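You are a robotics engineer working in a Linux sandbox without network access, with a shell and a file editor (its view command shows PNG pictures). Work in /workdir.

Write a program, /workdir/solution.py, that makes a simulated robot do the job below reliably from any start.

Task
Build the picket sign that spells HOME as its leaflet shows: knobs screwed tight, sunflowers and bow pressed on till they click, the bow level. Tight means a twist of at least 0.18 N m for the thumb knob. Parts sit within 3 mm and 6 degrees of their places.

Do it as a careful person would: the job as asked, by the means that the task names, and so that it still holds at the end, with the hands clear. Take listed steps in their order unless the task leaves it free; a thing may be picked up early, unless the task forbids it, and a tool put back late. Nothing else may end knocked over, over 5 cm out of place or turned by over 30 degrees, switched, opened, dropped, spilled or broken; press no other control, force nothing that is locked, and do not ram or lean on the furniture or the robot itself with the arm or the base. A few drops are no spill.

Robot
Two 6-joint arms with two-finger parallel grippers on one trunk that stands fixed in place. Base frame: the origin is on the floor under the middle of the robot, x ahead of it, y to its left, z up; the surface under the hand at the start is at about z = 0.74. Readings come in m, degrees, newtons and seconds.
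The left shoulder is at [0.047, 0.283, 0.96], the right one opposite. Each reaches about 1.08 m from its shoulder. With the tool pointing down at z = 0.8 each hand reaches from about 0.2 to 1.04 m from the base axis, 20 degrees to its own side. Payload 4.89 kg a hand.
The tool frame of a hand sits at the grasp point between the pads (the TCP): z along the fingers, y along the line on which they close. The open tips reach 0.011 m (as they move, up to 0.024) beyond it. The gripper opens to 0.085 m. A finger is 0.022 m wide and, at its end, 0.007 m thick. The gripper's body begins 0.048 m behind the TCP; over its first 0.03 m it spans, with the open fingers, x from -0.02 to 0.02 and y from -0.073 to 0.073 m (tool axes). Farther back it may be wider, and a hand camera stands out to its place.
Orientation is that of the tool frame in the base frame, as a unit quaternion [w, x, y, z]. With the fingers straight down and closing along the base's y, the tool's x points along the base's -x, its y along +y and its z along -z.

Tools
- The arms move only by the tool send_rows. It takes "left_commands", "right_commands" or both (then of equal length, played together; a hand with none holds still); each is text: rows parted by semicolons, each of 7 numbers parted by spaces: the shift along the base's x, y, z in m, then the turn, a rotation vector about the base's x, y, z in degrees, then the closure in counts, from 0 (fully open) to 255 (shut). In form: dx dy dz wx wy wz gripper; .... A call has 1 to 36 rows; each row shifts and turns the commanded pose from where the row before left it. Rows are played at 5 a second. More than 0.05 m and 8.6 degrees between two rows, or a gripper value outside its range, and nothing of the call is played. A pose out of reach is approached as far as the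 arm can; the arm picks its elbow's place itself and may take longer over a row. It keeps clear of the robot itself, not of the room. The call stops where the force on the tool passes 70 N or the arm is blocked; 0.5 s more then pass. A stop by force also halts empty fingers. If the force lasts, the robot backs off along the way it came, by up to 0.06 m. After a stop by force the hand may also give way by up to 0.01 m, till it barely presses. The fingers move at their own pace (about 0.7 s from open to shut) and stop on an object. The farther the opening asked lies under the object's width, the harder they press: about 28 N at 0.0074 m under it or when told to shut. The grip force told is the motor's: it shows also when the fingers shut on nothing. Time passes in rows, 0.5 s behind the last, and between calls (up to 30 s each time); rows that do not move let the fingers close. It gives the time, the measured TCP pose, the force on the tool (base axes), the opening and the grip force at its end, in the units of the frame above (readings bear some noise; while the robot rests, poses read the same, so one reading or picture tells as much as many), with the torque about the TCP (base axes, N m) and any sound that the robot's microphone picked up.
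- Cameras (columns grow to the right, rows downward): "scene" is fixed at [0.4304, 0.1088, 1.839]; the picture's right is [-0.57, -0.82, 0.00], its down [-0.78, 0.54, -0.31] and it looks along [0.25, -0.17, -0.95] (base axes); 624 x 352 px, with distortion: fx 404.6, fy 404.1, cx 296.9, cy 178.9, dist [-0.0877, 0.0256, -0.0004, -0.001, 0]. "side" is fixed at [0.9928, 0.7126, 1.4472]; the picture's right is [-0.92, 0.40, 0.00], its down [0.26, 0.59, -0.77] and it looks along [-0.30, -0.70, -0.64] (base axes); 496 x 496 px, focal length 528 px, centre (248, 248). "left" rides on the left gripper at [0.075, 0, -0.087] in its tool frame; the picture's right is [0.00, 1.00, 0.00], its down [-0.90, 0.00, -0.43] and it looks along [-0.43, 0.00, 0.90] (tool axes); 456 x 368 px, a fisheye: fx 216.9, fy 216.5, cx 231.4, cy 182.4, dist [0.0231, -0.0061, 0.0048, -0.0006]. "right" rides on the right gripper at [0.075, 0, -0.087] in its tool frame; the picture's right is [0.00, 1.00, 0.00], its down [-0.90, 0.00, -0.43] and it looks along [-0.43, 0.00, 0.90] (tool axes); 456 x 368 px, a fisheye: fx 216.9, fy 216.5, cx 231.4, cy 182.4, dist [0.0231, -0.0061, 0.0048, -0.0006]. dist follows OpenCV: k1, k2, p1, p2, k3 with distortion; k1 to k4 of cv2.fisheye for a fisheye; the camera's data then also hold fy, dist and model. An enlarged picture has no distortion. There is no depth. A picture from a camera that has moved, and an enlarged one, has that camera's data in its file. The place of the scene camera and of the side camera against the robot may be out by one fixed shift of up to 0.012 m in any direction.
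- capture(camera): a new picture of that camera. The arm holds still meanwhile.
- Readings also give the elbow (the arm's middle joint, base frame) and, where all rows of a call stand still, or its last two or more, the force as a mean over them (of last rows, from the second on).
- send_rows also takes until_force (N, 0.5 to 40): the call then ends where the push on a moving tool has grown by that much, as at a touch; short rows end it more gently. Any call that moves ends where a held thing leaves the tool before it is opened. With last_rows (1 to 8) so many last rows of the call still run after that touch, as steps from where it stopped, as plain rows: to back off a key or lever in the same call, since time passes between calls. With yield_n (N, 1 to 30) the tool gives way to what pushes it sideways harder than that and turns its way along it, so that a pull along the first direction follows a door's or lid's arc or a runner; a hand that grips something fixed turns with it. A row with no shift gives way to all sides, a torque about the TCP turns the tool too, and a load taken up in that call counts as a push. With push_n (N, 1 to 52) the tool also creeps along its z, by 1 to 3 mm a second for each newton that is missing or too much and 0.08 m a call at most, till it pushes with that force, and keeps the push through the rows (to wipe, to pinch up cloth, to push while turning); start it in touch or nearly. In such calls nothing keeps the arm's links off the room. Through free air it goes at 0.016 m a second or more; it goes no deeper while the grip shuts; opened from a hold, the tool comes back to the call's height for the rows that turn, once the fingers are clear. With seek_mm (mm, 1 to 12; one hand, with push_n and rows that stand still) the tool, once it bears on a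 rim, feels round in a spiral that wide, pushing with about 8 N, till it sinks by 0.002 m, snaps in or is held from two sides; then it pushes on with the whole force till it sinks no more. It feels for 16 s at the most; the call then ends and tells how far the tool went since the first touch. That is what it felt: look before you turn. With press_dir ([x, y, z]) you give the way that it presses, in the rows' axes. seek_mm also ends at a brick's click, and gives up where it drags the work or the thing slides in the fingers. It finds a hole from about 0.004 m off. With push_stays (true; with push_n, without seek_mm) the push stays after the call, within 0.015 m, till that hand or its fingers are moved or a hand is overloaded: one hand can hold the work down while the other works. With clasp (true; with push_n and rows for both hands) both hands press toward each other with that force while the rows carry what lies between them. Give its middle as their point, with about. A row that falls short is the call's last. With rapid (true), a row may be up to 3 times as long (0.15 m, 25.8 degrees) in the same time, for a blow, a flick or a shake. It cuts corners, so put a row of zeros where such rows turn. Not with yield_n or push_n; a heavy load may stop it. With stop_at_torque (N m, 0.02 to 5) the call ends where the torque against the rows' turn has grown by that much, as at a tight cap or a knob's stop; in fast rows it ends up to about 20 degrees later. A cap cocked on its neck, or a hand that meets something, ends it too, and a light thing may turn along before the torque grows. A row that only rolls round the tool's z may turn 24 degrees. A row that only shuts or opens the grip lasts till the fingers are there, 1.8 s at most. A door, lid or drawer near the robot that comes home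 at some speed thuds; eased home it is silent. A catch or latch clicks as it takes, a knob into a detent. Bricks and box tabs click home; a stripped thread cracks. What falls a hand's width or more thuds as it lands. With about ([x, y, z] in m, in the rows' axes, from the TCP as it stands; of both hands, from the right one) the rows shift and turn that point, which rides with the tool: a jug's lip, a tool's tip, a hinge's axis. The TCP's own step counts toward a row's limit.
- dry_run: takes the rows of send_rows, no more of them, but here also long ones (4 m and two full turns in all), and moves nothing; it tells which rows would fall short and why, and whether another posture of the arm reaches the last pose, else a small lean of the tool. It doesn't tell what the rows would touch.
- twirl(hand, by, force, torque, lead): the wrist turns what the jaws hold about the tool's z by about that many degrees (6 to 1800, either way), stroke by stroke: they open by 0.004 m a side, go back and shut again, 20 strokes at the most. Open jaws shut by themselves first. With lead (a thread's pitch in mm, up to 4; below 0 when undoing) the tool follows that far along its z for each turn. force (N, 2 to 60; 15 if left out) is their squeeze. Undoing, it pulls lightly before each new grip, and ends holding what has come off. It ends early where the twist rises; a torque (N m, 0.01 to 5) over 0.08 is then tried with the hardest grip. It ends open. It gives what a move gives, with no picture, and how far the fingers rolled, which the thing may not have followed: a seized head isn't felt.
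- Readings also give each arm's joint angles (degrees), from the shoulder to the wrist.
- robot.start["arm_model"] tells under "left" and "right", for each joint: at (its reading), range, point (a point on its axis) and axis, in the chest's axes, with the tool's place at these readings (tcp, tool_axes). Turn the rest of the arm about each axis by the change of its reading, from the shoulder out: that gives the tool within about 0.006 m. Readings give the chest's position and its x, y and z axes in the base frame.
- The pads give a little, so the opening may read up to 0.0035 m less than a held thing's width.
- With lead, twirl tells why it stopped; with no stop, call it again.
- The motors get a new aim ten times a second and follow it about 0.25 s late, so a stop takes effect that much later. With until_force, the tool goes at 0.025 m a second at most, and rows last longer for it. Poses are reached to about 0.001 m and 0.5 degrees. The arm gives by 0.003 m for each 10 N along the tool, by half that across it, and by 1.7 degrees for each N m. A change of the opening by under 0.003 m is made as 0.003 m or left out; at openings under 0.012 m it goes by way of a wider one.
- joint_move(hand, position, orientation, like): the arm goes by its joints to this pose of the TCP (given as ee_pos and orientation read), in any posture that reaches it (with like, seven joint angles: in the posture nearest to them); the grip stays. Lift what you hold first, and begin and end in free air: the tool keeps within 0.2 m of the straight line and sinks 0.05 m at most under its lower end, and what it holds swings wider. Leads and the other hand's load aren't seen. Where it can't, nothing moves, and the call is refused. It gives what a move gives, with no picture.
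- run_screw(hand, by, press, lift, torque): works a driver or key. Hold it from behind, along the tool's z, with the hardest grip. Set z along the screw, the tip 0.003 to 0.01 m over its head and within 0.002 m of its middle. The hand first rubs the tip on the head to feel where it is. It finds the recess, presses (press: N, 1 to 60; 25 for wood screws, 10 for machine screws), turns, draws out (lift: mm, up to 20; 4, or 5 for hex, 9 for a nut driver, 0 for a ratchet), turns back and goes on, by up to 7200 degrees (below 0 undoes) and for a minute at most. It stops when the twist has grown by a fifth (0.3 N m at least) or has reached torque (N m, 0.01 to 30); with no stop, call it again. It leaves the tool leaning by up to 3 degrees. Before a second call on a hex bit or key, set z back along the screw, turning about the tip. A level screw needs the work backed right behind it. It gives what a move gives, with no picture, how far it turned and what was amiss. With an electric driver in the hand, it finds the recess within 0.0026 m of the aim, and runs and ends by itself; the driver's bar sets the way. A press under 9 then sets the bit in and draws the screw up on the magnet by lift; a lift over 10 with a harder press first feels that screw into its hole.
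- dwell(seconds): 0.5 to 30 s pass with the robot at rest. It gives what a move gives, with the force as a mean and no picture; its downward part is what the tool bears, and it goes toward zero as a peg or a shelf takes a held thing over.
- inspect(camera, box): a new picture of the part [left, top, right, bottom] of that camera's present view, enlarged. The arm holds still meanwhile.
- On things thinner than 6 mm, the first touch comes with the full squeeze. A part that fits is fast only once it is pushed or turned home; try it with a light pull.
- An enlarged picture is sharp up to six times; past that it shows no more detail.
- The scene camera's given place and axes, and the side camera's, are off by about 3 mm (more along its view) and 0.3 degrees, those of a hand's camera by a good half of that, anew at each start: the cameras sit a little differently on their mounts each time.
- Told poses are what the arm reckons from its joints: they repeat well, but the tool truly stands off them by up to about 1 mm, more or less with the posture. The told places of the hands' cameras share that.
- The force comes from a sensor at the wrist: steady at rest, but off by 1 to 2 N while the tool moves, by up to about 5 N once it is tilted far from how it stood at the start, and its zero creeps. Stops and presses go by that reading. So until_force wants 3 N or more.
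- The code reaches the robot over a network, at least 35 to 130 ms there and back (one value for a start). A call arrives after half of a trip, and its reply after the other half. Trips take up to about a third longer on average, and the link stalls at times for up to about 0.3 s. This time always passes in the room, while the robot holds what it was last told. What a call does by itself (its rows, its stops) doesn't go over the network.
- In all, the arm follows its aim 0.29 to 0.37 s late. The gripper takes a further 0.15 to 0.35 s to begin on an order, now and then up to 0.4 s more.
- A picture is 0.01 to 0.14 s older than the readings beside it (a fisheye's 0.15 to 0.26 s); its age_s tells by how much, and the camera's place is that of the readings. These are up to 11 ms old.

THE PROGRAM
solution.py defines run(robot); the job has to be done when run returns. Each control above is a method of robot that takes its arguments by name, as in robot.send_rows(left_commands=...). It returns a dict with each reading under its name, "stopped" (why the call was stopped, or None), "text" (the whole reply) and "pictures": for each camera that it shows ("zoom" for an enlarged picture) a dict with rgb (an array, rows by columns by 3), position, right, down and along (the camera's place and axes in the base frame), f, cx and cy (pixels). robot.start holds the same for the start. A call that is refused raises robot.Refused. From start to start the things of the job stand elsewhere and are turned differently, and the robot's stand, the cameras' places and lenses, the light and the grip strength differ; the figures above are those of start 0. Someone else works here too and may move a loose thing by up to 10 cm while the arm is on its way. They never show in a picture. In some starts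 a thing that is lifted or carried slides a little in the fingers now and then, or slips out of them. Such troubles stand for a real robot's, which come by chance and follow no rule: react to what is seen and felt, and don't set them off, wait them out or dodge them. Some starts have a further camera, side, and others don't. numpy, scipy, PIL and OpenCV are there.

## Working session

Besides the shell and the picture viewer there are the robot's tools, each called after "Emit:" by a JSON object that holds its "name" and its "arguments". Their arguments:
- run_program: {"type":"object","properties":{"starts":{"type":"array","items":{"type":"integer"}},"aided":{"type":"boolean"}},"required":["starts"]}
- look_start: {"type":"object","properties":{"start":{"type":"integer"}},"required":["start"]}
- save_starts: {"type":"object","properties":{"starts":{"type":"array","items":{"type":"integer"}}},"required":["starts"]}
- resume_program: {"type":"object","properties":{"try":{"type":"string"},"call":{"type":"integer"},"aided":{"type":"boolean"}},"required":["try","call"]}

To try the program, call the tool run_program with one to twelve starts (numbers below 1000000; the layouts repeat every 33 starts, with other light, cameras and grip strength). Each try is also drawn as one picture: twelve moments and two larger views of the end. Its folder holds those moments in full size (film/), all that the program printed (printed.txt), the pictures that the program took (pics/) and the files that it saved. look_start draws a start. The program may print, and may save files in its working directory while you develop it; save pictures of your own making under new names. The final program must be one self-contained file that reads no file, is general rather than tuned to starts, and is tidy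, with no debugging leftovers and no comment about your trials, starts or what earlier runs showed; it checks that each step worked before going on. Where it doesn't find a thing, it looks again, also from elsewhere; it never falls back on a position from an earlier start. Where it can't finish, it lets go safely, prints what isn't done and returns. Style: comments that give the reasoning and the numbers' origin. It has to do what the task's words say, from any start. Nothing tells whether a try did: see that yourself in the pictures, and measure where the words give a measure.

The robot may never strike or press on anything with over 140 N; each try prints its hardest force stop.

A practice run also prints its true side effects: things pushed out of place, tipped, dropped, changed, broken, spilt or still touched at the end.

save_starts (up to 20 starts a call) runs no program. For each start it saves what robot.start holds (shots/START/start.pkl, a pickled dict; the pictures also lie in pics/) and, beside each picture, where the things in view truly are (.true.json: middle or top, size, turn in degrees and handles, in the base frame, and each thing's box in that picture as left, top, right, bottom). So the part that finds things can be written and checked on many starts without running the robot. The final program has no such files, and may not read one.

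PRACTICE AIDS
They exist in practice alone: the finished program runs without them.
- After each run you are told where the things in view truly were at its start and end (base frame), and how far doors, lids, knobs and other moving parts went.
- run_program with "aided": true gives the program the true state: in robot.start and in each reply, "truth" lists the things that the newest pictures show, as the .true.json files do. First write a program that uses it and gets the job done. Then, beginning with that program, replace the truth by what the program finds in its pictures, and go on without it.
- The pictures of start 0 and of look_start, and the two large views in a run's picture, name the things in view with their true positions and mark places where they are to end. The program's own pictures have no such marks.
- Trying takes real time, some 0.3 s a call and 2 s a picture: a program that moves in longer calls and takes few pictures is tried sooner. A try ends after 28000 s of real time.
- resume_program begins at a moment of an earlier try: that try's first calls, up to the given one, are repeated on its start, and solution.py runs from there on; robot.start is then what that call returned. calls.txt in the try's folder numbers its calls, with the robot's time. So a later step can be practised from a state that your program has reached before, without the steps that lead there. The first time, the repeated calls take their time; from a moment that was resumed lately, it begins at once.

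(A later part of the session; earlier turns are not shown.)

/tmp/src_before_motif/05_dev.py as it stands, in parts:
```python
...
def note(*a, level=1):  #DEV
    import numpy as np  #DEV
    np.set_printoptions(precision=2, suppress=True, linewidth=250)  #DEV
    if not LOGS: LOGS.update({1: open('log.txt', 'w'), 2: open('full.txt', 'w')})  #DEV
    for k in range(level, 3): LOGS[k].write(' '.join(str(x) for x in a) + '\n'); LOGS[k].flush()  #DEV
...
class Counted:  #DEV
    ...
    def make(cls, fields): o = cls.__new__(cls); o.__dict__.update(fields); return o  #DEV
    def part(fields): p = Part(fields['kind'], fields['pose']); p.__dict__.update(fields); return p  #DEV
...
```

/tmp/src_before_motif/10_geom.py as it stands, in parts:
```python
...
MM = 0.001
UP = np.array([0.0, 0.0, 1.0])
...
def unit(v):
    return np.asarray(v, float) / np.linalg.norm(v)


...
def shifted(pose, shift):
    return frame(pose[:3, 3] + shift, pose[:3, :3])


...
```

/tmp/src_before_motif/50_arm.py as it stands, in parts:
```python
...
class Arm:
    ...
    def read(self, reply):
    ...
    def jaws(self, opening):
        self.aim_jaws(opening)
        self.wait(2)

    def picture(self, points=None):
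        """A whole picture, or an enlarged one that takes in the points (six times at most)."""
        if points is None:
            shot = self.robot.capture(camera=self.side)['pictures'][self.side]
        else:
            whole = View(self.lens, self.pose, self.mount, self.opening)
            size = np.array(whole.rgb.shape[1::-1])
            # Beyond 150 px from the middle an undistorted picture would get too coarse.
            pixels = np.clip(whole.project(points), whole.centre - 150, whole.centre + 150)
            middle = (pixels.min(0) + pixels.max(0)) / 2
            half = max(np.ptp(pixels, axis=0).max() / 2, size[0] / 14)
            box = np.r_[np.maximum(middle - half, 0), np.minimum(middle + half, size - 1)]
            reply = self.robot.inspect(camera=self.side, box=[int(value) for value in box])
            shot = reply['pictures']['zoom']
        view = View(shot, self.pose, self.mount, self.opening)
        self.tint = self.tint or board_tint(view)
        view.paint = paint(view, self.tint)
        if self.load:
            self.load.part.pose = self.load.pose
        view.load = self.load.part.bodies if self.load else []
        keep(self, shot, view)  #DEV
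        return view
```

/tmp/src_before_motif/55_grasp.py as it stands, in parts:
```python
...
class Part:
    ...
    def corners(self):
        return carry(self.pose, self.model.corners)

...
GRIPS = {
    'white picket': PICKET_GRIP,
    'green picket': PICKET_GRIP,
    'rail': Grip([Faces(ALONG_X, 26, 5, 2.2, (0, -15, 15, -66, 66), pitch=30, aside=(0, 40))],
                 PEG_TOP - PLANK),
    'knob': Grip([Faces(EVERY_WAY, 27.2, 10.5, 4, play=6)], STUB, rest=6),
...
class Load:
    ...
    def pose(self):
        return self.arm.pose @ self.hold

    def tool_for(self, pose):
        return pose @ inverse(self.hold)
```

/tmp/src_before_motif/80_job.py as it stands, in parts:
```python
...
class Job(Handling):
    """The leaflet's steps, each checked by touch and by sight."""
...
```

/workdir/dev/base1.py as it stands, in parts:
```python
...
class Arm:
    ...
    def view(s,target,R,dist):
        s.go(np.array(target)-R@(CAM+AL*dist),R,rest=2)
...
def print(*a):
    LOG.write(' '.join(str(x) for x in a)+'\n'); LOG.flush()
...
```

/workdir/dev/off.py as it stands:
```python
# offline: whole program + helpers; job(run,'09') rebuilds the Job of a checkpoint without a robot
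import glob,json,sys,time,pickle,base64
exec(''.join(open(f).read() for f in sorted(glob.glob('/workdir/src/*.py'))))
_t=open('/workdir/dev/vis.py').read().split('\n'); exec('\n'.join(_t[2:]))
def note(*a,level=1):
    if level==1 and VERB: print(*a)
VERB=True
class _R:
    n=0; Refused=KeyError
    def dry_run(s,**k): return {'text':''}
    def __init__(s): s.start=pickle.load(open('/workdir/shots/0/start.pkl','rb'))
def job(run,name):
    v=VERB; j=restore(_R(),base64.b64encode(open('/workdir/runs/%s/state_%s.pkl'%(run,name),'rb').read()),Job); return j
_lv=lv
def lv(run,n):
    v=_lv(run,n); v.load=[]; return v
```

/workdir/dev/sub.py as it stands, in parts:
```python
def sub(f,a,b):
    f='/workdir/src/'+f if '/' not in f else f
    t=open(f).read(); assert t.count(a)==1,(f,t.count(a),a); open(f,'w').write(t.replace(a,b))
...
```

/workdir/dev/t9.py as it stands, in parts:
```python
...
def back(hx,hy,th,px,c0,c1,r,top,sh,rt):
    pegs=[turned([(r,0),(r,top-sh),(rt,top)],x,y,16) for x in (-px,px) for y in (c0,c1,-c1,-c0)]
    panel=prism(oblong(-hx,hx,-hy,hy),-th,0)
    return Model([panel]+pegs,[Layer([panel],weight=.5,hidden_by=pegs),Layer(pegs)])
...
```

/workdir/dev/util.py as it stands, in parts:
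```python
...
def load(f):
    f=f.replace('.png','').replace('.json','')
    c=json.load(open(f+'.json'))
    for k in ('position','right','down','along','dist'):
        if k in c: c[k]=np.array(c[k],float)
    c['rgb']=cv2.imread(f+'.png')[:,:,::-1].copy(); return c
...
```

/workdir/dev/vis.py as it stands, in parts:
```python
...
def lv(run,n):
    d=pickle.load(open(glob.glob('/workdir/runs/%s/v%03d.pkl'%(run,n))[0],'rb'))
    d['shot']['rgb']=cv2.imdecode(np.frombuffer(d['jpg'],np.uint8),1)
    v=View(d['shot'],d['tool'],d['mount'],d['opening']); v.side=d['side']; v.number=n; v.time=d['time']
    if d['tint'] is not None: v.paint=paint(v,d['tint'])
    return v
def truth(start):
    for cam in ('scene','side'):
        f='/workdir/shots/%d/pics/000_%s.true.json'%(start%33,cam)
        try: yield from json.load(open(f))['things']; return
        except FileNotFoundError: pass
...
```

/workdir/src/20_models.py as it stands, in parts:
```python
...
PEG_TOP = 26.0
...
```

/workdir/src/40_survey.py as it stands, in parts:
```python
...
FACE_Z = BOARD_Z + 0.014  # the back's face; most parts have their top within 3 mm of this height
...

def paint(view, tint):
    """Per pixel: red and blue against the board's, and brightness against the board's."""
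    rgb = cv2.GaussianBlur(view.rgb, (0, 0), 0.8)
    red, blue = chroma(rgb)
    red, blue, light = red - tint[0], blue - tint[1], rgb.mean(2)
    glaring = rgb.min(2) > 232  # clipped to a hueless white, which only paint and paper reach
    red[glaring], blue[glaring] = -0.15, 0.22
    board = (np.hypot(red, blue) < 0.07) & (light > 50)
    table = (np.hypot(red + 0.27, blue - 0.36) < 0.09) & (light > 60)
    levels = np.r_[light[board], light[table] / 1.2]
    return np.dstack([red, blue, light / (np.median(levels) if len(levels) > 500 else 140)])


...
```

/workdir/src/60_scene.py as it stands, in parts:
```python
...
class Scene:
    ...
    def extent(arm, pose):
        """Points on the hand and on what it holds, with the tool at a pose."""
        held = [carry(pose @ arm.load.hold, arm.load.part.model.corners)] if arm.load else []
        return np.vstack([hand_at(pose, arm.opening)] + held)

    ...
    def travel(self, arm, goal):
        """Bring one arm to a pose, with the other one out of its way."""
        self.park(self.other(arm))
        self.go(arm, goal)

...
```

View /workdir/dev/t.png

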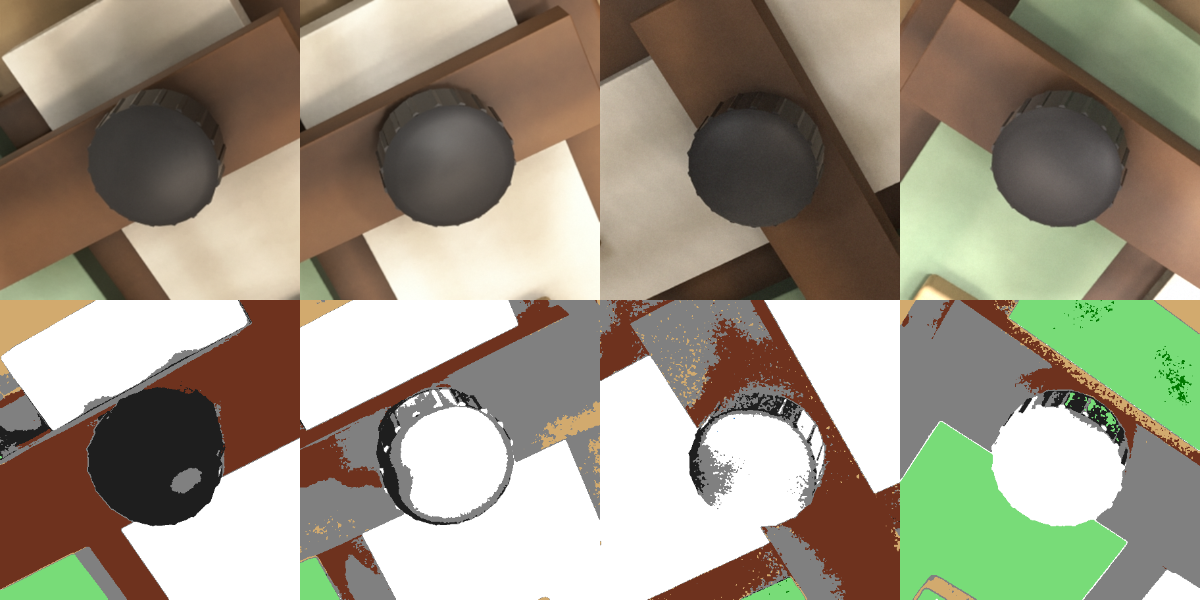

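```bash
cd /workdir && cat > dev/t.py <<'E'
exec(open('/workdir/dev/off.py').read())
import os
for run in sys.argv[1:]:
    N=len(glob.glob('/workdir/runs/%s/v*.pkl'%run)); L={}
    for n in range(0,N,1):
        v=lv(run,n); rgb=cv2.GaussianBlur(v.rgb,(0,0),0.8); h,w=v.rgb.shape[:2]
        lev=rgb.mean(2)[h//2,w//2]/v.paint[h//2,w//2,2]
        L.setdefault((v.side,v.fisheye is not None),[]).append(lev)
    print(run)
    for k in sorted(L): print('  ',k,len(L[k]),'first %.0f'%L[k][0],np.percentile(L[k],[0,5,25,50,75,95,100]).round())
E
(python3 dev/t.py 027_start100 027_start103 027_start80 027_start81 > dev/s1.txt & python3 dev/t.py 025_start42 025_start40 025_start50 026_start75 > dev/s2.txt; wait); cat dev/s1.txt dev/s2.txt; sed -n '/^class Arm/,/def read/p' src/50_arm.py; cat src/05_dev.py
```

```text
027_start100
   ('left', False) 120 first 161 [ 53.  83. 128. 150. 165. 180. 189.]
   ('left', True) 14 first 146 [133. 133. 136. 143. 150. 157. 158.]
   ('right', False) 117 first 155 [ 56.  97. 130. 150. 166. 183. 199.]
   ('right', True) 14 first 138 [134. 137. 140. 148. 151. 159. 160.]
027_start103
   ('left', False) 113 first 149 [ 52.  67. 106. 120. 137. 159. 170.]
   ('left', True) 13 first 121 [ 97. 103. 114. 120. 121. 126. 129.]
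   ('right', False) 120 first 139 [ 61.  90. 119. 135. 145. 167. 192.]
   ('right', True) 14 first 117 [101. 111. 125. 133. 136. 147. 150.]
027_start80
   ('left', False) 109 first 157 [ 59. 104. 132. 143. 156. 175. 183.]
   ('left', True) 13 first 162 [134. 135. 137. 140. 150. 157. 162.]
   ('right', False) 118 first 183 [ 61.  96. 139. 155. 168. 178. 193.]
   ('right', True) 13 first 149 [139. 140. 145. 147. 149. 155. 159.]
027_start81
   ('left', False) 109 first 147 [ 60. 107. 126. 140. 151. 172. 178.]
   ('left', True) 13 first 154 [134. 137. 144. 149. 151. 156. 158.]
   ('right', False) 118 first 174 [ 52. 114. 140. 156. 167. 183. 199.]
   ('right', True) 13 first 153 [151. 152. 158. 162. 166. 172. 178.]
025_start42
   ('left', False) 130 first 161 [ 53.  93. 125. 140. 158. 171. 182.]
   ('left', True) 13 first 150 [126. 131. 144. 150. 152. 156. 157.]
   ('right', False) 102 first 166 [ 55.  83. 138. 151. 169. 185. 201.]
   ('right', True) 14 first 149 [135. 136. 141. 147. 151. 161. 169.]
025_start40
   ('left', False) 131 first 171 [ 52.  91. 131. 147. 164. 179. 193.]
   ('left', True) 15 first 155 [133. 134. 138. 143. 148. 154. 155.]
   ('right', False) 109 first 153 [ 54.  70. 120. 137. 151. 169. 196.]
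   ('right', True) 13 first 130 [119. 122. 127. 134. 136. 141. 142.]
025_start50
   ('left', False) 111 first 133 [ 60.  88. 109. 127. 140. 151. 159.]
   ('left', True) 14 first 132 [110. 110. 122. 127. 132. 134. 135.]
   ('right', False) 134 first 137 [ 61.  82. 120. 134. 143. 172. 197.]
   ('right', True) 16 first 115 [115. 120. 128. 133. 138. 151. 157.]
026_start75
   ('left', False) 129 first 151 [ 65. 104. 134. 146. 164. 181. 196.]
   ('left', True) 14 first 149 [138. 141. 148. 153. 158. 166. 167.]
   ('right', False) 101 first 167 [ 62.  89. 135. 150. 169. 192. 203.]
   ('right', True) 13 first 152 [129. 131. 141. 147. 154. 156. 158.]
class Arm:
    def __init__(self, robot, side):
        self.robot, self.side, self.sense = robot, side, 1 if side == 'left' else -1
        self.load, self.heard = None, ''
        start = robot.start
        self.read(start)
        self.closure = 0
        self.tint = None
        self.lens = start['pictures'][side]
        model = start['arm_model'][side]
        chest = frame(start['chest position'], np.array(start['chest axes']).T)
        self.base = carry(chest, model['point'][0])
        axes = np.array([self.lens[name] for name in ('right', 'down', 'along')], float).T
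        self.mount = inverse(self.pose) @ frame(self.lens['position'],
                                                Rotation.from_matrix(axes).as_matrix())
        # Till the room has been seen, no link goes farther out than the shoulder already stands.
        self.bound = self.sense * self.base[1] + LINK_ROOM

    def read(self, reply):
import pickle, os, time, base64  #DEV
LOGS = {}  #DEV
SHOTS = []  #DEV
def note(*a, level=1):  #DEV
    import numpy as np  #DEV
    np.set_printoptions(precision=2, suppress=True, linewidth=250)  #DEV
    if not LOGS: LOGS.update({1: open('log.txt', 'w'), 2: open('full.txt', 'w')})  #DEV
    for k in range(level, 3): LOGS[k].write(' '.join(str(x) for x in a) + '\n'); LOGS[k].flush()  #DEV
def keep(arm, shot, view):  #DEV
    view.number = len(SHOTS); SHOTS.append(0)  #DEV
    pickle.dump(dict(shot={k: v for k, v in shot.items() if k != 'rgb'}, jpg=cv2.imencode('.png', shot['rgb'])[1].tobytes(), mount=arm.mount, opening=arm.opening, tool=arm.pose, tint=arm.tint, side=arm.side, time=arm.reply['time_s']), open('v%03d.pkl' % view.number, 'wb'))  #DEV
    note('    view', view.number, level=2)  #DEV
def show(T): return '%s tilt %.1f head %.2f' % ((T[:3, 3] * 1000).round(1), tilt(T), heading(T))  #DEV
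def extras(reply): return {k: v for k, v in reply.items() if not k.startswith(('left', 'right', 'chest', 'text', 'pictures', 'arm_model', 'time_s', 'truth')) and v is not None}  #DEV
class Counted:  #DEV
    def __init__(self, robot): self.r, self.start, self.Refused, self.n = robot, robot.start, robot.Refused, 0  #DEV
    def __getattr__(self, name):  #DEV
        def call(**k): self.n += 1; return getattr(self.r, name)(**k)  #DEV
        return call  #DEV
def checkpoint(job, name):  #DEV
    part = lambda p: dict(p.__dict__)  #DEV
    d = dict(n=job.robot.n, beds=job.beds, arms=[{k: (v if k != 'lens' else dict(v, rgb=v['rgb'].shape)) for k, v in a.__dict__.items() if k not in ('robot', 'reply')} for a in job.arms], room=dict(table=job.room.table, board=job.room.board, leaflet=[(s.corners, p) for s, p in job.room.leaflet]), back=part(job.back), loose=[part(p) for p in job.loose], mounted=[part(p) for p in job.mounted])  #DEV
    pickle.dump(d, open('state_%s.pkl' % name, 'wb')); note('checkpoint', name, 'call', d['n'])  #DEV
def restore(robot, blob, cls):  #DEV
    d = pickle.loads(base64.b64decode(blob)); job = cls.__new__(cls); job.robot = robot; robot.n = d['n']; job.beds = d.get('beds', [])  #DEV
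    def make(cls, fields): o = cls.__new__(cls); o.__dict__.update(fields); return o  #DEV
    def part(fields): p = Part(fields['kind'], fields['pose']); p.__dict__.update(fields); return p  #DEV
    job.arms = [make(Arm, dict(a, robot=robot, load=None, heard='', lens=dict(a['lens'], rgb=np.zeros(a['lens']['rgb'], np.uint8)))) for a in d['arms']]  #DEV
    for a in job.arms: a.read(robot.start)  #DEV
    job.room = make(Room, dict(d['room'], leaflet=[(Solid(c), p) for c, p in d['room']['leaflet']]))  #DEV
    job.back, job.loose, job.mounted = part(d['back']), [part(p) for p in d['loose']], [part(p) for p in d['mounted']]  #DEV
    return job  #DEV
STATE = None  #DEV
```

```bash
cd /workdir && python3 - <<'E'
exec(open('/workdir/dev/sub.py').read())
sub('src/40_survey.py','''def paint(view, tint):
    """Per pixel: red and blue against the board's, and brightness against the board's."""
''','''def paint(view, tint, dimmest):
    """Per pixel: red, blue and brightness against the board's; and the board's brightness."""
''')
sub('src/40_survey.py','''    return np.dstack([red, blue, light / (np.median(levels) if len(levels) > 500 else 140)])
''','''    level = max(dimmest, np.median(levels) if len(levels) > 500 else 140)
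    return np.dstack([red, blue, light / level]), level
''')
sub('src/50_arm.py','''        self.tint = None
''','''        self.tint, self.level = None, 0  # the board's colour, and its brightness in a whole picture
''')
sub('src/50_arm.py','''        view.paint = paint(view, self.tint)
''','''        if points is None:
            view.paint, self.level = paint(view, self.tint, 0)
        else:  # with no board in view, a dark part may pass for it; shade takes a quarter at most
            view.paint = paint(view, self.tint, 0.75 * self.level)[0]
''')
sub('dev/vis.py','''    if d['tint'] is not None: v.paint=paint(v,d['tint'])
''','''    dim=0
    if v.fisheye is None:
        for m in range(n-1,-1,-1):
            if (run,m) not in _WH:
                e=pickle.load(open('/workdir/runs/%s/v%03d.pkl'%(run,m),'rb')); _WH[run,m]=(e['side'],_lv0(run,m).level if e['shot'].get('model')=='fisheye' or e['shot'].get('dist') is not None and len(e['shot']['dist'])==4 else None)
            if _WH[run,m][0]==v.side and _WH[run,m][1]: dim=0.75*_WH[run,m][1]; break
    if d['tint'] is not None: v.paint,v.level=paint(v,d['tint'],dim)
''')
sub('dev/vis.py','''def truth(start):''','''_WH={}; _lv0=lv
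def truth(start):''')
sub('src/05_dev.py',"job.arms = [make(Arm, dict(a, robot","job.arms = [make(Arm, dict({'level': 140, **a}, robot")
E
grep -n "paint(" src/*.py dev/*.py | grep -v "^dev/t" | cut -c1-150
(for s in 027_start100:7,9 027_start103:6,7; do python3 dev/seated2.py ${s%:*} "[${s#*:}]" v | grep -v " of "| cut -c1-200; done > dev/s1.txt & for s in 025_start40:9 025_start42:7,9; do python3 dev/seated2.py ${s%:*} "[${s#*:}]" v | grep -v " of "| cut -c1-200; done > dev/s2.txt; wait); cat dev/s1.txt dev/s2.txt | grep -E "shows|start"
```

```text
src/40_survey.py:31:def paint(view, tint, dimmest):
src/50_arm.py:182:            view.paint, self.level = paint(view, self.tint, 0)
src/50_arm.py:184:            view.paint = paint(view, self.tint, 0.75 * self.level)[0]
dev/vis.py:46:    if d['tint'] is not None: v.paint,v.level=paint(v,d['tint'],dim)
      shows 123 covered 1.00 share 0.65
      shows 124 covered 0.82 share 0.81
      shows 151 covered 1.00 share 0.72
      shows 152 covered 1.00 share 0.82
027_start100 knob:0.0/0 knob:1.0/0
      shows 100 covered 1.00 share 0.80
      shows 101 covered 0.99 share 0.74
      shows 112 covered 1.00 share 0.71
      shows 113 covered 0.62 share 0.88
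027_start103 knob:0.0/0 knob:0.7/0
      shows 148 covered 1.00 share 0.79
      shows 149 covered 0.86 share 0.85
025_start40 knob:0.2/0
      shows 118 covered 1.00 share 0.72
      shows 119 covered 0.79 share 0.83
      shows 142 covered 1.00 share 0.87
      shows 143 covered 0.99 share 0.88
025_start42 knob:0.8/0 knob:0.6/0
```

```bash
cd /workdir && cat build.py; sed -n '/def read/,/def picture/p' src/50_arm.py; ls dev
```

```text
import glob,sys,base64,pickle
final='final' in sys.argv
extra=[a for a in sys.argv[1:] if a.endswith('.py')]
t=''.join(open(f).read() for f in sorted(glob.glob('/workdir/src/*.py'))+extra)
for a in sys.argv[1:]:
    if a.endswith('.pkl'):
        b=open(a,'rb').read(); t=t.replace('STATE = None  #DEV','STATE = %r  #DEV'%base64.b64encode(b)); print('resume at call',pickle.loads(b)['n'])
if final: t=''.join(l for l in t.splitlines(True) if not l.rstrip().endswith('#DEV'))
open('/workdir/solution.py','w').write(t); compile(t,'s','exec'); print(len(t.splitlines()),'lines')
    def read(self, reply):
        w, x, y, z = reply[self.side + '_orientation']
        axes = Rotation.from_quat([x, y, z, w]).as_matrix()
        self.pose = frame(reply[self.side + '_ee_pos'], axes)
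        self.force = np.array(reply.get(self.side + '_mean force', reply[self.side + '_ft_force']))
        self.heard += str(reply.get('heard') or '')
        self.torque = np.array(reply[self.side + '_ft_torque'])  #DEV
        self.opening = reply[self.side + '_width']
        self.reply = reply
        note('   ', self.side[0], reply['time_s'], (self.pose[:3, 3] * 1000).round(1), 'f', self.force.round(1), 'tq', self.torque, 'w', self.opening, extras(reply) or '', level=2)  #DEV
        return reply

    def posture(self, pose):
        """The arm's shape with the tool at a pose.

        From the arm's model: 0.242 m from the wrist to the TCP, wrist links of 0.1 and 0.134 m,
        and 0.817 m of upper arm and forearm.
        """
        wrist = pose[:3, 3] - 0.242 * pose[:3, 2] - self.base
        aside = np.arcsin(min(1.0, 0.134 / np.hypot(*wrist[:2])))
        bearing = np.arctan2(wrist[1], wrist[0]) + self.sense * aside
        across = np.array([-np.sin(bearing), np.cos(bearing), 0.0])
        link = unit(np.cross(pose[:3, 2], across))
        span = wrist - 0.1 * link
        span -= across * (span @ across)
        return Posture(stretch=np.linalg.norm(span) / 0.817, bearing=np.degrees(bearing),
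                       twist=np.degrees(np.arctan2(-link @ pose[:3, 1], -link @ pose[:3, 0])),
                       out=self.sense * (self.base + span)[1] + LINK_ROOM,
                       low=(self.base + span)[2] - LINK_ROOM)

    def reaches(self, pose, planning=True):
        """Within reach, with the wrist off its stops at 175 degrees and the forearm off the wall
        and the kit. A plan leaves a little to spare for the corrections that follow."""
        arm, used = self.posture(pose), not planning
        return (0.25 < arm.stretch < STRAIGHT + 0.004 * used and abs(arm.twist) < 168 + 6 * used
                and arm.out <= self.bound + 0.003 * used and arm.low > TABLE_Z + 0.07 - 0.01 * used)

    def nearest(self, pose):
        """The pose, drawn in from the end of the arm's reach and from the wall as far as needed."""
        for _ in range(200):
            arm = self.posture(pose)
            if arm.stretch > STRAIGHT:
                pose = shifted(pose, -0.003 * rot_z(arm.bearing)[:, 0])
            elif arm.out > self.bound:
                pose = shifted(pose, [0, -0.003 * self.sense, 0])
            else:
                break
        return pose

    def path(self, start, goal, step=0.045):
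        """Poses on the straight way, spinning the way round that the wrist's stops allow."""
        ends = []
        for pose in (start, goal):
            lean, spin = lean_and_spin(pose[:3, :3])
            arm = self.posture(pose)
            spin += 360 * round((arm.twist + arm.bearing - spin) / 360)
            ends.append(np.r_[pose[:3, 3], lean, spin])
        change = ends[1] - ends[0]
        turn = np.linalg.norm(change[3:6]) + abs(change[6])
        count = int(np.ceil(max(np.linalg.norm(change[:3]) / step, turn / 8.2, 1e-6)))
        stations = ends[0] + change * np.linspace(0, 1, count + 1)[:, None]
        return [frame(s[:3], rot(s[3:6]) @ rot_z(s[6]) @ DOWN) for s in stations]

    def commands(self, rows):
        """Rows of six numbers with the present closure, as the robot takes them."""
        return {self.side + '_commands': '; '.join(
            ' '.join(f'{value:.5f}' for value in row) + f' {self.closure}' for row in rows)}

    def play(self, rows, **options):
        """Send rows; returns why they stopped, if so."""
        for first in range(0, len(rows), 36):
            self.read(self.robot.send_rows(**self.commands(rows[first:first + 36]), **options))
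            stopped = self.reply['stopped'] or ''
            if 'out of reach' in self.reply['text']: note('    FELL SHORT', [l for l in self.reply['text'].split('\n') if 'out of reach' in l])  #DEV
            # Jaws that have shut by 5 mm more are empty, even before the robot says so.
            if self.load and (LEFT_THE_TOOL in stopped or self.opening < self.load.width - 0.005):
                raise Dropped
            if stopped:
                return stopped
        return ''

    def move(self, *goals, step=0.045, rest=2, **options):
        """Go through poses; the still rows at the end let the arm and its pictures catch up."""
        rows = [row for start, goal in zip((self.pose,) + goals, goals)
                for row in rows_through(self.path(start, goal, step))]
        return self.play(rows + [np.zeros(6)] * rest, **options)

    def strides(self, *goals):
        """The same way in long rows, for a dry run."""
        legs = [self.path(start, goal, 1) for start, goal in zip((self.pose,) + goals, goals)]
        return [row for leg in legs for row in rows_through(leg[:-1:7] + leg[-1:])]

    def settle(self, goal):
        """The joints move in steps of about 1 mm at the tool, so try again if it lands far off."""
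        for _ in range(4):
            self.move(goal, rest=1)
            if (np.linalg.norm((self.pose - goal)[:2, 3]) < 0.5 * MM
                    and np.linalg.norm(rotvec(self.pose[:3, :3] @ goal[:3, :3].T)) < 0.3):
                break

    def slide(self, shift, step=0.03, rest=0, **options):
        """Shift the commanded pose, so that a press keeps its force and the aim its correction."""
        count = max(1, int(np.ceil(np.linalg.norm(shift) / step)))
        row = np.r_[np.asarray(shift, float) / count, 0, 0, 0]
        return self.play([row] * count + [np.zeros(6)] * rest, **options)

    def wait(self, rows, **options):
        return self.play([np.zeros(6)] * rows, **options)

    def aim_jaws(self, opening):
        self.closure = int(np.clip(round(255 * (1 - opening / FULL_OPENING)), 0, 255))

    def jaws(self, opening):
        self.aim_jaws(opening)
        self.wait(2)

    def picture(self, points=None):
C0.pkl
ba.py
base0.py
base1.py
ev.sh
lg.sh
motif.py
motif2.py
mounts11.pkl
off.py
redo.py
s1.txt
s2.txt
seated.py
seated2.py
src_014
src_before_tidy
stock.py
sub.py
t.png
t.py
t1.py
t10.py
t105.py
t11.py
t2.py
t3.py
t4.py
t5.py
t6.py
t7.py
t8.py
t9.py
tumb.py
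tumb2.py
tumble_test.py
undef.py
unused.py
util.py
vis.py
x_a.py
x_dry.py
x_faults.py
x_flip.py
x_look.py
x_survey.py
```

```bash
cd /workdir && cat > dev/x_drops.py <<'E'

# practice only: let go of parts over the sign, to exercise the recovery
_put_on, _DONE, _RNG = Job.put_on, set(), []
WHICH = {1: .3, 2: .6, 3: .6, 4: .5, 5: .5, 14: 1, 15: 1, 16: 1, 17: 1, 18: .7, **{k: .3 for k in range(6, 14)}}
def put_on(self, load, host, seat):
    k, arm = len(self.mounted), load.arm
    if not _RNG: _RNG.append(np.random.default_rng(int(abs(self.back.pose[0, 3]) * 1e7)))
    rng = _RNG[0]
    if k not in _DONE:
        _DONE.add(k)
        if rng.random() < WHICH.get(k, 0):
            tool = load.tool_for(host.pose @ seat)
            tallest = max([FACE_Z + PEG_TOP * MM] + [p.corners[:, 2].max() for p in self.mounted])
            hanging = tool[2, 3] - self.extent(arm, tool)[:, 2].min()
            if rng.random() < 0.3:
                goal = shifted(tool, UP * (GRIPS[load.part.kind].entry + rng.uniform(0.006, 0.04)) + np.r_[rng.normal(0, 0.002, 2), 0])
            else:
                way = unit((load.origin - tool)[:3, 3] * [1, 1, 0])
                goal = shifted(tool, way * rng.uniform(0.005, 0.09) + UP * (tallest + hanging + 0.025 - tool[2, 3]))
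            self.travel(arm, goal)
            note('    TEST DROP', (goal - tool)[:3, 3] * 1000)
            arm.load = None
            arm.jaws(load.width + 0.003)
            arm.load = load
            raise Dropped
    return _put_on(self, load, host, seat)
Job.put_on = put_on
E
python3 build.py dev/x_drops.py; cat dev/ev.sh
```

```text
2388 lines
for d in /workdir/runs/$1*; do echo "== $(basename $d)"; awk '/^STEP/{s=$0; next} /[A-Z]{4,}/{if(s){print substr(s,1,40); s=""} print}' $d/log.txt | cut -c1-${2:-170} | uniq -c | sed 's/^ *1 //' | head -${3:-40}; done
```

Emit:
{"name": "run_program", "arguments": {"starts": [105,99,102,104,106,108,109,110]}}

```text
start 105: the program ran to its end; ended at 2669 s after 1687 calls; force stops 0; side effects: none; picture: runs/028_start105/film.png
truly, at the start (base frame, m): sign back middle [0.7, -0.015, 0.769], turned -90.0 degrees; white picket middle [0.662, 0.373, 0.765], turned 90.0 degrees; green picket middle [0.646, 0.285, 0.765], turned -90.0 degrees; white picket middle [0.647, -0.315, 0.765], turned -90.0 degrees; green picket middle [0.647, -0.4, 0.765], turned -90.0 degrees; cross rail middle [0.547, -0.015, 0.761], turned -90.0 degrees; cross rail middle [0.85, -0.015, 0.761], turned -90.0 degrees; letter h plaque middle [0.82, 0.285, 0.757], turned -90.0 degrees; wreath plaque middle [0.88, 0.38, 0.764], turned 142.0 degrees; letter m plaque middle [0.823, -0.224, 0.757], turned 152.0 degrees; letter e plaque middle [0.888, -0.424, 0.755], turned 44.0 degrees; thumb knob middle [0.507, 0.278, 0.753], turned 176.0 degrees; sunflower button middle [0.628, 0.171, 0.759], turned 5.0 degrees; thumb knob middle [0.55, 0.228, 0.758], turned 100.0 degrees; sunflower button middle [0.755, 0.195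, 0.759], turned -90.0 degrees; thumb knob middle [0.537, -0.206, 0.758], turned 85.0 degrees
truly, at the end (base frame, m): sign back middle [0.698, -0.012, 0.769], turned -91.0 degrees; white picket middle [0.699, 0.087, 0.771], turned -91.0 degrees; green picket middle [0.697, 0.02, 0.771], turned -91.0 degrees; white picket middle [0.696, -0.046, 0.771], turned -91.0 degrees; green picket middle [0.696, -0.111, 0.771], turned -91.0 degrees; cross rail middle [0.623, -0.011, 0.776], turned -91.0 degrees; cross rail middle [0.747, -0.013, 0.776], turned -91.0 degrees; letter h plaque middle [0.687, 0.087, 0.78], turned -91.0 degrees; wreath plaque middle [0.685, 0.02, 0.788], turned -91.0 degrees; letter m plaque middle [0.685, -0.046, 0.78], turned -91.0 degrees; letter e plaque middle [0.685, -0.111, 0.78], turned -92.0 degrees; thumb knob middle [0.624, 0.088, 0.79], turned 156.0 degrees; sunflower button middle [0.623, 0.022, 0.792], turned 5.0 degrees; thumb knob middle [0.748, 0.086, 0.79], turned 78.0 degrees; sunflower button middle [0.747, 0.02, 0.792], turned 124.0 degrees; thumb knob middle [0.622, -0.11, 0.79], turned 87.0 degrees
The sign is finished.

start 99: the program ran to its end; ended at 2149 s after 1074 calls; force stops 0; side effects: none; picture: runs/028_start99/film.png
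truly, at the start (base frame, m): sign back middle [0.7, -0.015, 0.769], turned -90.0 degrees; white picket middle [0.646, 0.37, 0.765], turned -90.0 degrees; green picket middle [0.646, 0.285, 0.765], turned -90.0 degrees; white picket middle [0.647, -0.315, 0.765], turned -90.0 degrees; green picket middle [0.647, -0.4, 0.765], turned -90.0 degrees; cross rail middle [0.547, -0.015, 0.761], turned -90.0 degrees; cross rail middle [0.85, -0.015, 0.761], turned -90.0 degrees; letter h plaque middle [0.877, 0.279, 0.757], turned 34.0 degrees; wreath plaque middle [0.82, 0.37, 0.765], turned -90.0 degrees; letter m plaque middle [0.843, -0.289, 0.757], turned -79.0 degrees; letter e plaque middle [0.901, -0.382, 0.753], turned -111.0 degrees; thumb knob middle [0.546, 0.159, 0.758], turned -160.0 degrees; sunflower button middle [0.69, 0.195, 0.759], turned -90.0 degrees; thumb knob middle [0.613, 0.221, 0.758], turned -156.0 degrees; sunflower button middle [0.755, 0.195, 0.759], turned -90.0 degrees; thumb knob middle [0.538, -0.21, 0.758], turned -124.0 degrees
truly, at the end (base frame, m): sign back middle [0.698, -0.013, 0.769], turned -91.0 degrees; white picket middle [0.698, 0.085, 0.771], turned -91.0 degrees; green picket middle [0.696, 0.02, 0.771], turned -91.0 degrees; white picket middle [0.696, -0.046, 0.771], turned -91.0 degrees; green picket middle [0.694, -0.112, 0.771], turned -91.0 degrees; cross rail middle [0.622, -0.012, 0.776], turned -91.0 degrees; cross rail middle [0.746, -0.014, 0.776], turned -91.0 degrees; letter h plaque middle [0.729, 0.182, 0.757], turned -97.0 degrees; wreath plaque middle [0.82, 0.37, 0.765], turned -90.0 degrees; letter m plaque middle [0.843, -0.289, 0.757], turned -79.0 degrees; letter e plaque middle [0.902,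 -0.382, 0.753], turned -110.0 degrees; thumb knob middle [0.624, 0.087, 0.79], turned 171.0 degrees; sunflower button middle [0.623, 0.021, 0.792], turned -91.0 degrees; thumb knob middle [0.748, 0.085, 0.79], turned -176.0 degrees; sunflower button middle [0.747, 0.019, 0.792], turned -91.0 degrees; thumb knob middle [0.621, -0.111, 0.79], turned -146.0 degrees
Stopped: the H didn't go on
Not mounted: H, wreath, M, E, bow

start 102: the program ran to its end; ended at 2598 s after 1537 calls; force stops 0; side effects: none; picture: runs/028_start102/film.png
truly, at the start (base frame, m): sign back middle [0.7, -0.015, 0.769], turned -90.0 degrees; white picket middle [0.646, 0.37, 0.765], turned -90.0 degrees; green picket middle [0.646, 0.285, 0.765], turned -90.0 degrees; white picket middle [0.646, -0.315, 0.765], turned -90.0 degrees; green picket middle [0.769, -0.443, 0.757], turned -59.0 degrees; cross rail middle [0.547, -0.015, 0.761], turned -90.0 degrees; cross rail middle [0.85, -0.015, 0.761], turned -90.0 degrees; letter h plaque middle [0.82, 0.285, 0.757], turned -90.0 degrees; wreath plaque middle [0.799, 0.382, 0.765], turned 13.0 degrees; letter m plaque middle [0.957, -0.291, 0.748], turned -67.0 degrees; letter e plaque middle [0.841, -0.29, 0.757], turned -126.0 degrees; thumb knob middle [0.626, 0.164, 0.758], turned 75.0 degrees; sunflower button middle [0.69, 0.195, 0.759], turned -90.0 degrees; thumb knob middle [0.516, 0.213, 0.758], turned 157.0 degrees; sunflower button middle [0.747, 0.219, 0.759], turned -38.0 degrees; thumb knob middle [0.528, -0.217, 0.758], turned -104.0 degrees
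truly, at the end (base frame, m): sign back middle [0.699, -0.013, 0.769], turned -90.0 degrees; white picket middle [0.697, 0.086, 0.771], turned -90.0 degrees; green picket middle [0.697, 0.019, 0.771], turned -90.0 degrees; white picket middle [0.697, -0.046, 0.771], turned -90.0 degrees; green picket middle [0.697, -0.112, 0.771], turned -90.0 degrees; cross rail middle [0.623, -0.013, 0.776], turned -90.0 degrees; cross rail middle [0.747, -0.013, 0.776], turned -90.0 degrees; letter h plaque middle [0.685, 0.086, 0.78], turned -90.0 degrees; wreath plaque middle [0.685, 0.019, 0.788], turned -90.0 degrees; letter m plaque middle [0.686, -0.045, 0.78], turned -90.0 degrees; letter e plaque middle [0.686, -0.112, 0.78], turned -89.0 degrees; thumb knob middle [0.747, 0.086, 0.79], turned 53.0 degrees; sunflower button middle [0.747, 0.02, 0.792], turned -43.0 degrees; thumb knob middle [0.623, 0.086, 0.79], turned 135.0 degrees; sunflower button middle [0.623, 0.02, 0.792], turned -44.0 degrees; thumb knob middle [0.747, -0.112, 0.79], turned -79.0 degrees
The sign is finished.

start 104: the program ran to its end; ended at 2797 s after 1410 calls; force stops 0; side effects: none; picture: runs/028_start104/film.png
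truly, at the start (base frame, m): sign back middle [0.6, -0.015, 0.769], turned -90.0 degrees; white picket middle [0.546, 0.37, 0.765], turned -90.0 degrees; green picket middle [0.546, 0.285, 0.765], turned -90.0 degrees; white picket middle [0.546, -0.315, 0.765], turned -90.0 degrees; green picket middle [0.54, -0.45, 0.758], turned -124.0 degrees; cross rail middle [0.447, -0.015, 0.761], turned -90.0 degrees; cross rail middle [0.75, -0.015, 0.761], turned -90.0 degrees; letter h plaque middle [0.773, 0.294, 0.757], turned 139.0 degrees; wreath plaque middle [0.72, 0.37, 0.765], turned -90.0 degrees; letter m plaque middle [0.829, -0.294, 0.748], turned -63.0 degrees; letter e plaque middle [0.82, -0.406, 0.748], turned -56.0 degrees; thumb knob middle [0.471, 0.21, 0.758], turned 175.0 degrees; sunflower button middle [0.419, 0.225, 0.759], turned 4.0 degrees; thumb knob middle [0.565, 0.214, 0.758], turned 35.0 degrees; sunflower button middle [0.655, 0.195, 0.759], turned -90.0 degrees; thumb knob middle [0.435, -0.236, 0.758], turned 142.0 degrees
truly, at the end (base frame, m): sign back middle [0.598, -0.014, 0.769], turned -90.0 degrees; white picket middle [0.597, 0.085, 0.771], turned -90.0 degrees; green picket middle [0.596, 0.019, 0.771], turned -90.0 degrees; white picket middle [0.596, -0.047, 0.771], turned -90.0 degrees; green picket middle [0.596, -0.112, 0.771], turned -90.0 degrees; cross rail middle [0.523, -0.013, 0.776], turned -90.0 degrees; cross rail middle [0.646, -0.014, 0.776], turned -90.0 degrees; letter h plaque middle [0.586, 0.084, 0.78], turned 90.0 degrees; wreath plaque middle [0.585, 0.019, 0.788], turned -90.0 degrees; letter m plaque middle [0.585, -0.047, 0.78], turned -91.0 degrees; letter e plaque middle [0.584, -0.112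, 0.78], turned -90.0 degrees; thumb knob middle [0.523, 0.086, 0.79], turned 148.0 degrees; sunflower button middle [0.523, 0.02, 0.792], turned 4.0 degrees; thumb knob middle [0.647, 0.085, 0.79], turned -12.0 degrees; sunflower button middle [0.647, 0.019, 0.792], turned -88.0 degrees; thumb knob middle [0.522, -0.112, 0.79], turned 118.0 degrees
Stopped: the bow didn't go on
Not mounted: bow

start 106: the program ran to its end; ended at 3003 s after 2099 calls; force stops 0; side effects: none; picture: runs/028_start106/film.png
truly, at the start (base frame, m): sign back middle [0.65, -0.015, 0.769], turned -90.0 degrees; white picket middle [0.596, 0.37, 0.765], turned -90.0 degrees; green picket middle [0.596, 0.285, 0.765], turned -90.0 degrees; white picket middle [0.596, -0.315, 0.765], turned -90.0 degrees; green picket middle [0.596, -0.4, 0.765], turned -90.0 degrees; cross rail middle [0.497, -0.015, 0.761], turned -90.0 degrees; cross rail middle [0.8, -0.015, 0.761], turned -90.0 degrees; letter h plaque middle [0.77, 0.285, 0.757], turned -90.0 degrees; wreath plaque middle [0.77, 0.37, 0.765], turned -90.0 degrees; letter m plaque middle [0.889, -0.268, 0.748], turned 39.0 degrees; letter e plaque middle [0.809, -0.438, 0.757], turned -147.0 degrees; thumb knob middle [0.641, 0.228, 0.758], turned 59.0 degrees; sunflower button middle [0.634, 0.171, 0.759], turned 132.0 degrees; thumb knob middle [0.575, 0.195, 0.758], turned -90.0 degrees; sunflower button middle [0.704, 0.221, 0.759], turned -176.0 degrees; thumb knob middle [0.474, -0.229, 0.758], turned 136.0 degrees
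truly, at the end (base frame, m): sign back middle [0.648, -0.014, 0.769], turned -90.0 degrees; white picket middle [0.647, 0.084, 0.771], turned -90.0 degrees; green picket middle [0.647, 0.019, 0.771], turned -90.0 degrees; white picket middle [0.647, -0.047, 0.771], turned -90.0 degrees; green picket middle [0.646, -0.113, 0.771], turned -90.0 degrees; cross rail middle [0.573, -0.013, 0.776], turned -90.0 degrees; cross rail middle [0.696, -0.014, 0.776], turned -90.0 degrees; letter h plaque middle [0.636, 0.085, 0.78], turned -90.0 degrees; wreath plaque middle [0.635, 0.019, 0.788], turned -90.0 degrees; letter m plaque middle [0.635, -0.047, 0.78], turned -94.0 degrees; letter e plaque middle [0.635, -0.112, 0.78], turned -90.0 degrees; thumb knob middle [0.697, 0.085, 0.79], turned 36.0 degrees; sunflower button middle [0.697, 0.019, 0.792], turned 132.0 degrees; thumb knob middle [0.573, 0.086, 0.79], turned -108.0 degrees; sunflower button middle [0.573, 0.02, 0.792], turned -165.0 degrees; thumb knob middle [0.572, -0.112, 0.79], turned 111.0 degrees
Stopped: the bow didn't go on
Not mounted: bow

start 108: the program ran to its end; ended at 824 s after 621 calls; force stops 0; side effects: none; picture: runs/028_start108/film.png
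truly, at the start (base frame, m): sign back middle [0.65, -0.065, 0.769], turned -90.0 degrees; white picket middle [0.596, 0.32, 0.765], turned -90.0 degrees; green picket middle [0.596, 0.235, 0.765], turned -90.0 degrees; white picket middle [0.596, -0.365, 0.765], turned -90.0 degrees; green picket middle [0.596, -0.45, 0.765], turned -90.0 degrees; cross rail middle [0.497, -0.065, 0.761], turned -90.0 degrees; cross rail middle [0.8, -0.065, 0.761], turned -90.0 degrees; letter h plaque middle [0.832, 0.229, 0.756], turned 156.0 degrees; wreath plaque middle [0.822, 0.32, 0.765], turned -117.0 degrees; letter m plaque middle [0.746, -0.399, 0.757], turned -2.0 degrees; letter e plaque middle [0.832, -0.349, 0.756], turned -57.0 degrees; thumb knob middle [0.503, 0.178, 0.758], turned 94.0 degrees; sunflower button middle [0.64, 0.145, 0.759], turned -90.0 degrees; thumb knob middle [0.551, 0.113, 0.758], turned -97.0 degrees; sunflower button middle [0.705, 0.145, 0.759], turned -90.0 degrees; thumb knob middle [0.471, -0.261, 0.758], turned 34.0 degrees
truly, at the end (base frame, m): sign back middle [0.65, -0.065, 0.769], turned -90.0 degrees; white picket middle [0.649, 0.034, 0.771], turned -90.0 degrees; green picket middle [0.649, -0.032, 0.771], turned -90.0 degrees; white picket middle [0.649, -0.098, 0.771], turned -90.0 degrees; green picket middle [0.649, -0.164, 0.771], turned -90.0 degrees; cross rail middle [0.517, -0.065, 0.76], turned -90.0 degrees; cross rail middle [0.699, -0.065, 0.776], turned -90.0 degrees; letter h plaque middle [0.832, 0.229, 0.756], turned 156.0 degrees; wreath plaque middle [0.822, 0.32, 0.765], turned -117.0 degrees; letter m plaque middle [0.746, -0.399, 0.757], turned -2.0 degrees; letter e plaque middle [0.832, -0.349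, 0.756], turned -57.0 degrees; thumb knob middle [0.503, 0.178, 0.758], turned 94.0 degrees; sunflower button middle [0.64, 0.145, 0.759], turned -90.0 degrees; thumb knob middle [0.551, 0.113, 0.758], turned -97.0 degrees; sunflower button middle [0.705, 0.145, 0.759], turned -90.0 degrees; thumb knob middle [0.471, -0.261, 0.758], turned 34.0 degrees
Stopped: the rail didn't go on
Not mounted: rail, knob, knob, knob, knob, sunflower, sunflower, sunflower, sunflower, H, wreath, M, E, bow

start 109: the program ran to its end; ended at 2378 s after 1290 calls; force stops 0; side effects: none; picture: runs/028_start109/film.png
truly, at the start (base frame, m): sign back middle [0.7, -0.015, 0.769], turned -90.0 degrees; white picket middle [0.646, 0.37, 0.765], turned -90.0 degrees; green picket middle [0.646, 0.285, 0.765], turned -90.0 degrees; white picket middle [0.646, -0.315, 0.765], turned -90.0 degrees; green picket middle [0.672, -0.395, 0.763], turned 88.0 degrees; cross rail middle [0.547, -0.015, 0.761], turned -90.0 degrees; cross rail middle [0.85, -0.015, 0.761], turned -90.0 degrees; letter h plaque middle [0.82, 0.285, 0.757], turned -90.0 degrees; wreath plaque middle [0.802, 0.369, 0.765], turned 99.0 degrees; letter m plaque middle [0.951, -0.299, 0.748], turned -129.0 degrees; letter e plaque middle [0.849, -0.283, 0.757], turned 89.0 degrees; thumb knob middle [0.549, 0.154, 0.758], turned -103.0 degrees; sunflower button middle [0.69, 0.195, 0.759], turned -90.0 degrees; thumb knob middle [0.625, 0.195, 0.758], turned -90.0 degrees; sunflower button middle [0.755, 0.195, 0.759], turned -90.0 degrees; thumb knob middle [0.577, -0.255, 0.758], turned -17.0 degrees
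truly, at the end (base frame, m): sign back middle [0.699, -0.014, 0.769], turned -90.0 degrees; white picket middle [0.698, 0.084, 0.771], turned -90.0 degrees; green picket middle [0.697, 0.018, 0.771], turned -91.0 degrees; white picket middle [0.697, -0.047, 0.771], turned -90.0 degrees; green picket middle [0.697, -0.113, 0.771], turned -90.0 degrees; cross rail middle [0.624, -0.014, 0.776], turned -91.0 degrees; cross rail middle [0.748, -0.015, 0.776], turned -90.0 degrees; letter h plaque middle [0.686, 0.084, 0.78], turned -90.0 degrees; wreath plaque middle [0.686, 0.018, 0.788], turned -91.0 degrees; letter m plaque middle [0.686, -0.047, 0.78], turned -90.0 degrees; letter e plaque middle [0.742, -0.214, 0.757], turned 102.0 degrees; thumb knob middle [0.624, 0.085, 0.79], turned -130.0 degrees; sunflower button middle [0.624, 0.019, 0.792], turned -91.0 degrees; thumb knob middle [0.748, 0.084, 0.79], turned -129.0 degrees; sunflower button middle [0.748, 0.018, 0.792], turned -90.0 degrees; thumb knob middle [0.623, -0.113, 0.79], turned -40.0 degrees
Stopped: the E didn't go on
Not mounted: E, bow

start 110: the program ran to its end; ended at 1061 s after 773 calls; force stops 0; side effects: none; picture: runs/028_start110/film.png
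truly, at the start (base frame, m): sign back middle [0.75, -0.065, 0.769], turned -90.0 degrees; white picket middle [0.657, 0.332, 0.762], turned -72.0 degrees; green picket middle [0.696, 0.235, 0.765], turned -90.0 degrees; white picket middle [0.696, -0.365, 0.765], turned -90.0 degrees; green picket middle [0.654, -0.49, 0.759], turned 118.0 degrees; cross rail middle [0.597, -0.065, 0.761], turned -90.0 degrees; cross rail middle [0.9, -0.065, 0.761], turned -90.0 degrees; letter h plaque middle [0.902, 0.239, 0.757], turned 144.0 degrees; wreath plaque middle [0.898, 0.337, 0.765], turned 171.0 degrees; letter m plaque middle [0.95, -0.41, 0.753], turned -7.0 degrees; letter e plaque middle [0.851, -0.443, 0.757], turned 167.0 degrees; thumb knob middle [0.587, 0.17, 0.758], turned -8.0 degrees; sunflower button middle [0.74, 0.145, 0.759], turned -90.0 degrees; thumb knob middle [0.651, 0.175, 0.758], turned -171.0 degrees; sunflower button middle [0.805, 0.145, 0.759], turned -90.0 degrees; thumb knob middle [0.613, -0.294, 0.758], turned 146.0 degrees
truly, at the end (base frame, m): sign back middle [0.753, -0.068, 0.769], turned -90.0 degrees; white picket middle [0.752, 0.031, 0.771], turned -90.0 degrees; green picket middle [0.752, -0.035, 0.771], turned -90.0 degrees; white picket middle [0.752, -0.1, 0.771], turned -90.0 degrees; green picket middle [0.75, -0.167, 0.771], turned -91.0 degrees; cross rail middle [0.619, -0.067, 0.759], turned -90.0 degrees; cross rail middle [0.802, -0.067, 0.776], turned -90.0 degrees; letter h plaque middle [0.902, 0.239, 0.757], turned 144.0 degrees; wreath plaque middle [0.898, 0.337, 0.765], turned 171.0 degrees; letter m plaque middle [0.951, -0.41, 0.753], turned -6.0 degrees; letter e plaque middle [0.851, -0.443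, 0.757], turned 167.0 degrees; thumb knob middle [0.587, 0.17, 0.758], turned -8.0 degrees; sunflower button middle [0.736, 0.145, 0.759], turned -69.0 degrees; thumb knob middle [0.651, 0.175, 0.758], turned -171.0 degrees; sunflower button middle [0.805, 0.145, 0.759], turned -90.0 degrees; thumb knob middle [0.613, -0.294, 0.758], turned 146.0 degrees
Stopped: the rail didn't go on
Not mounted: rail, knob, knob, knob, knob, sunflower, sunflower, sunflower, sunflower, H, wreath, M, E, bow
```

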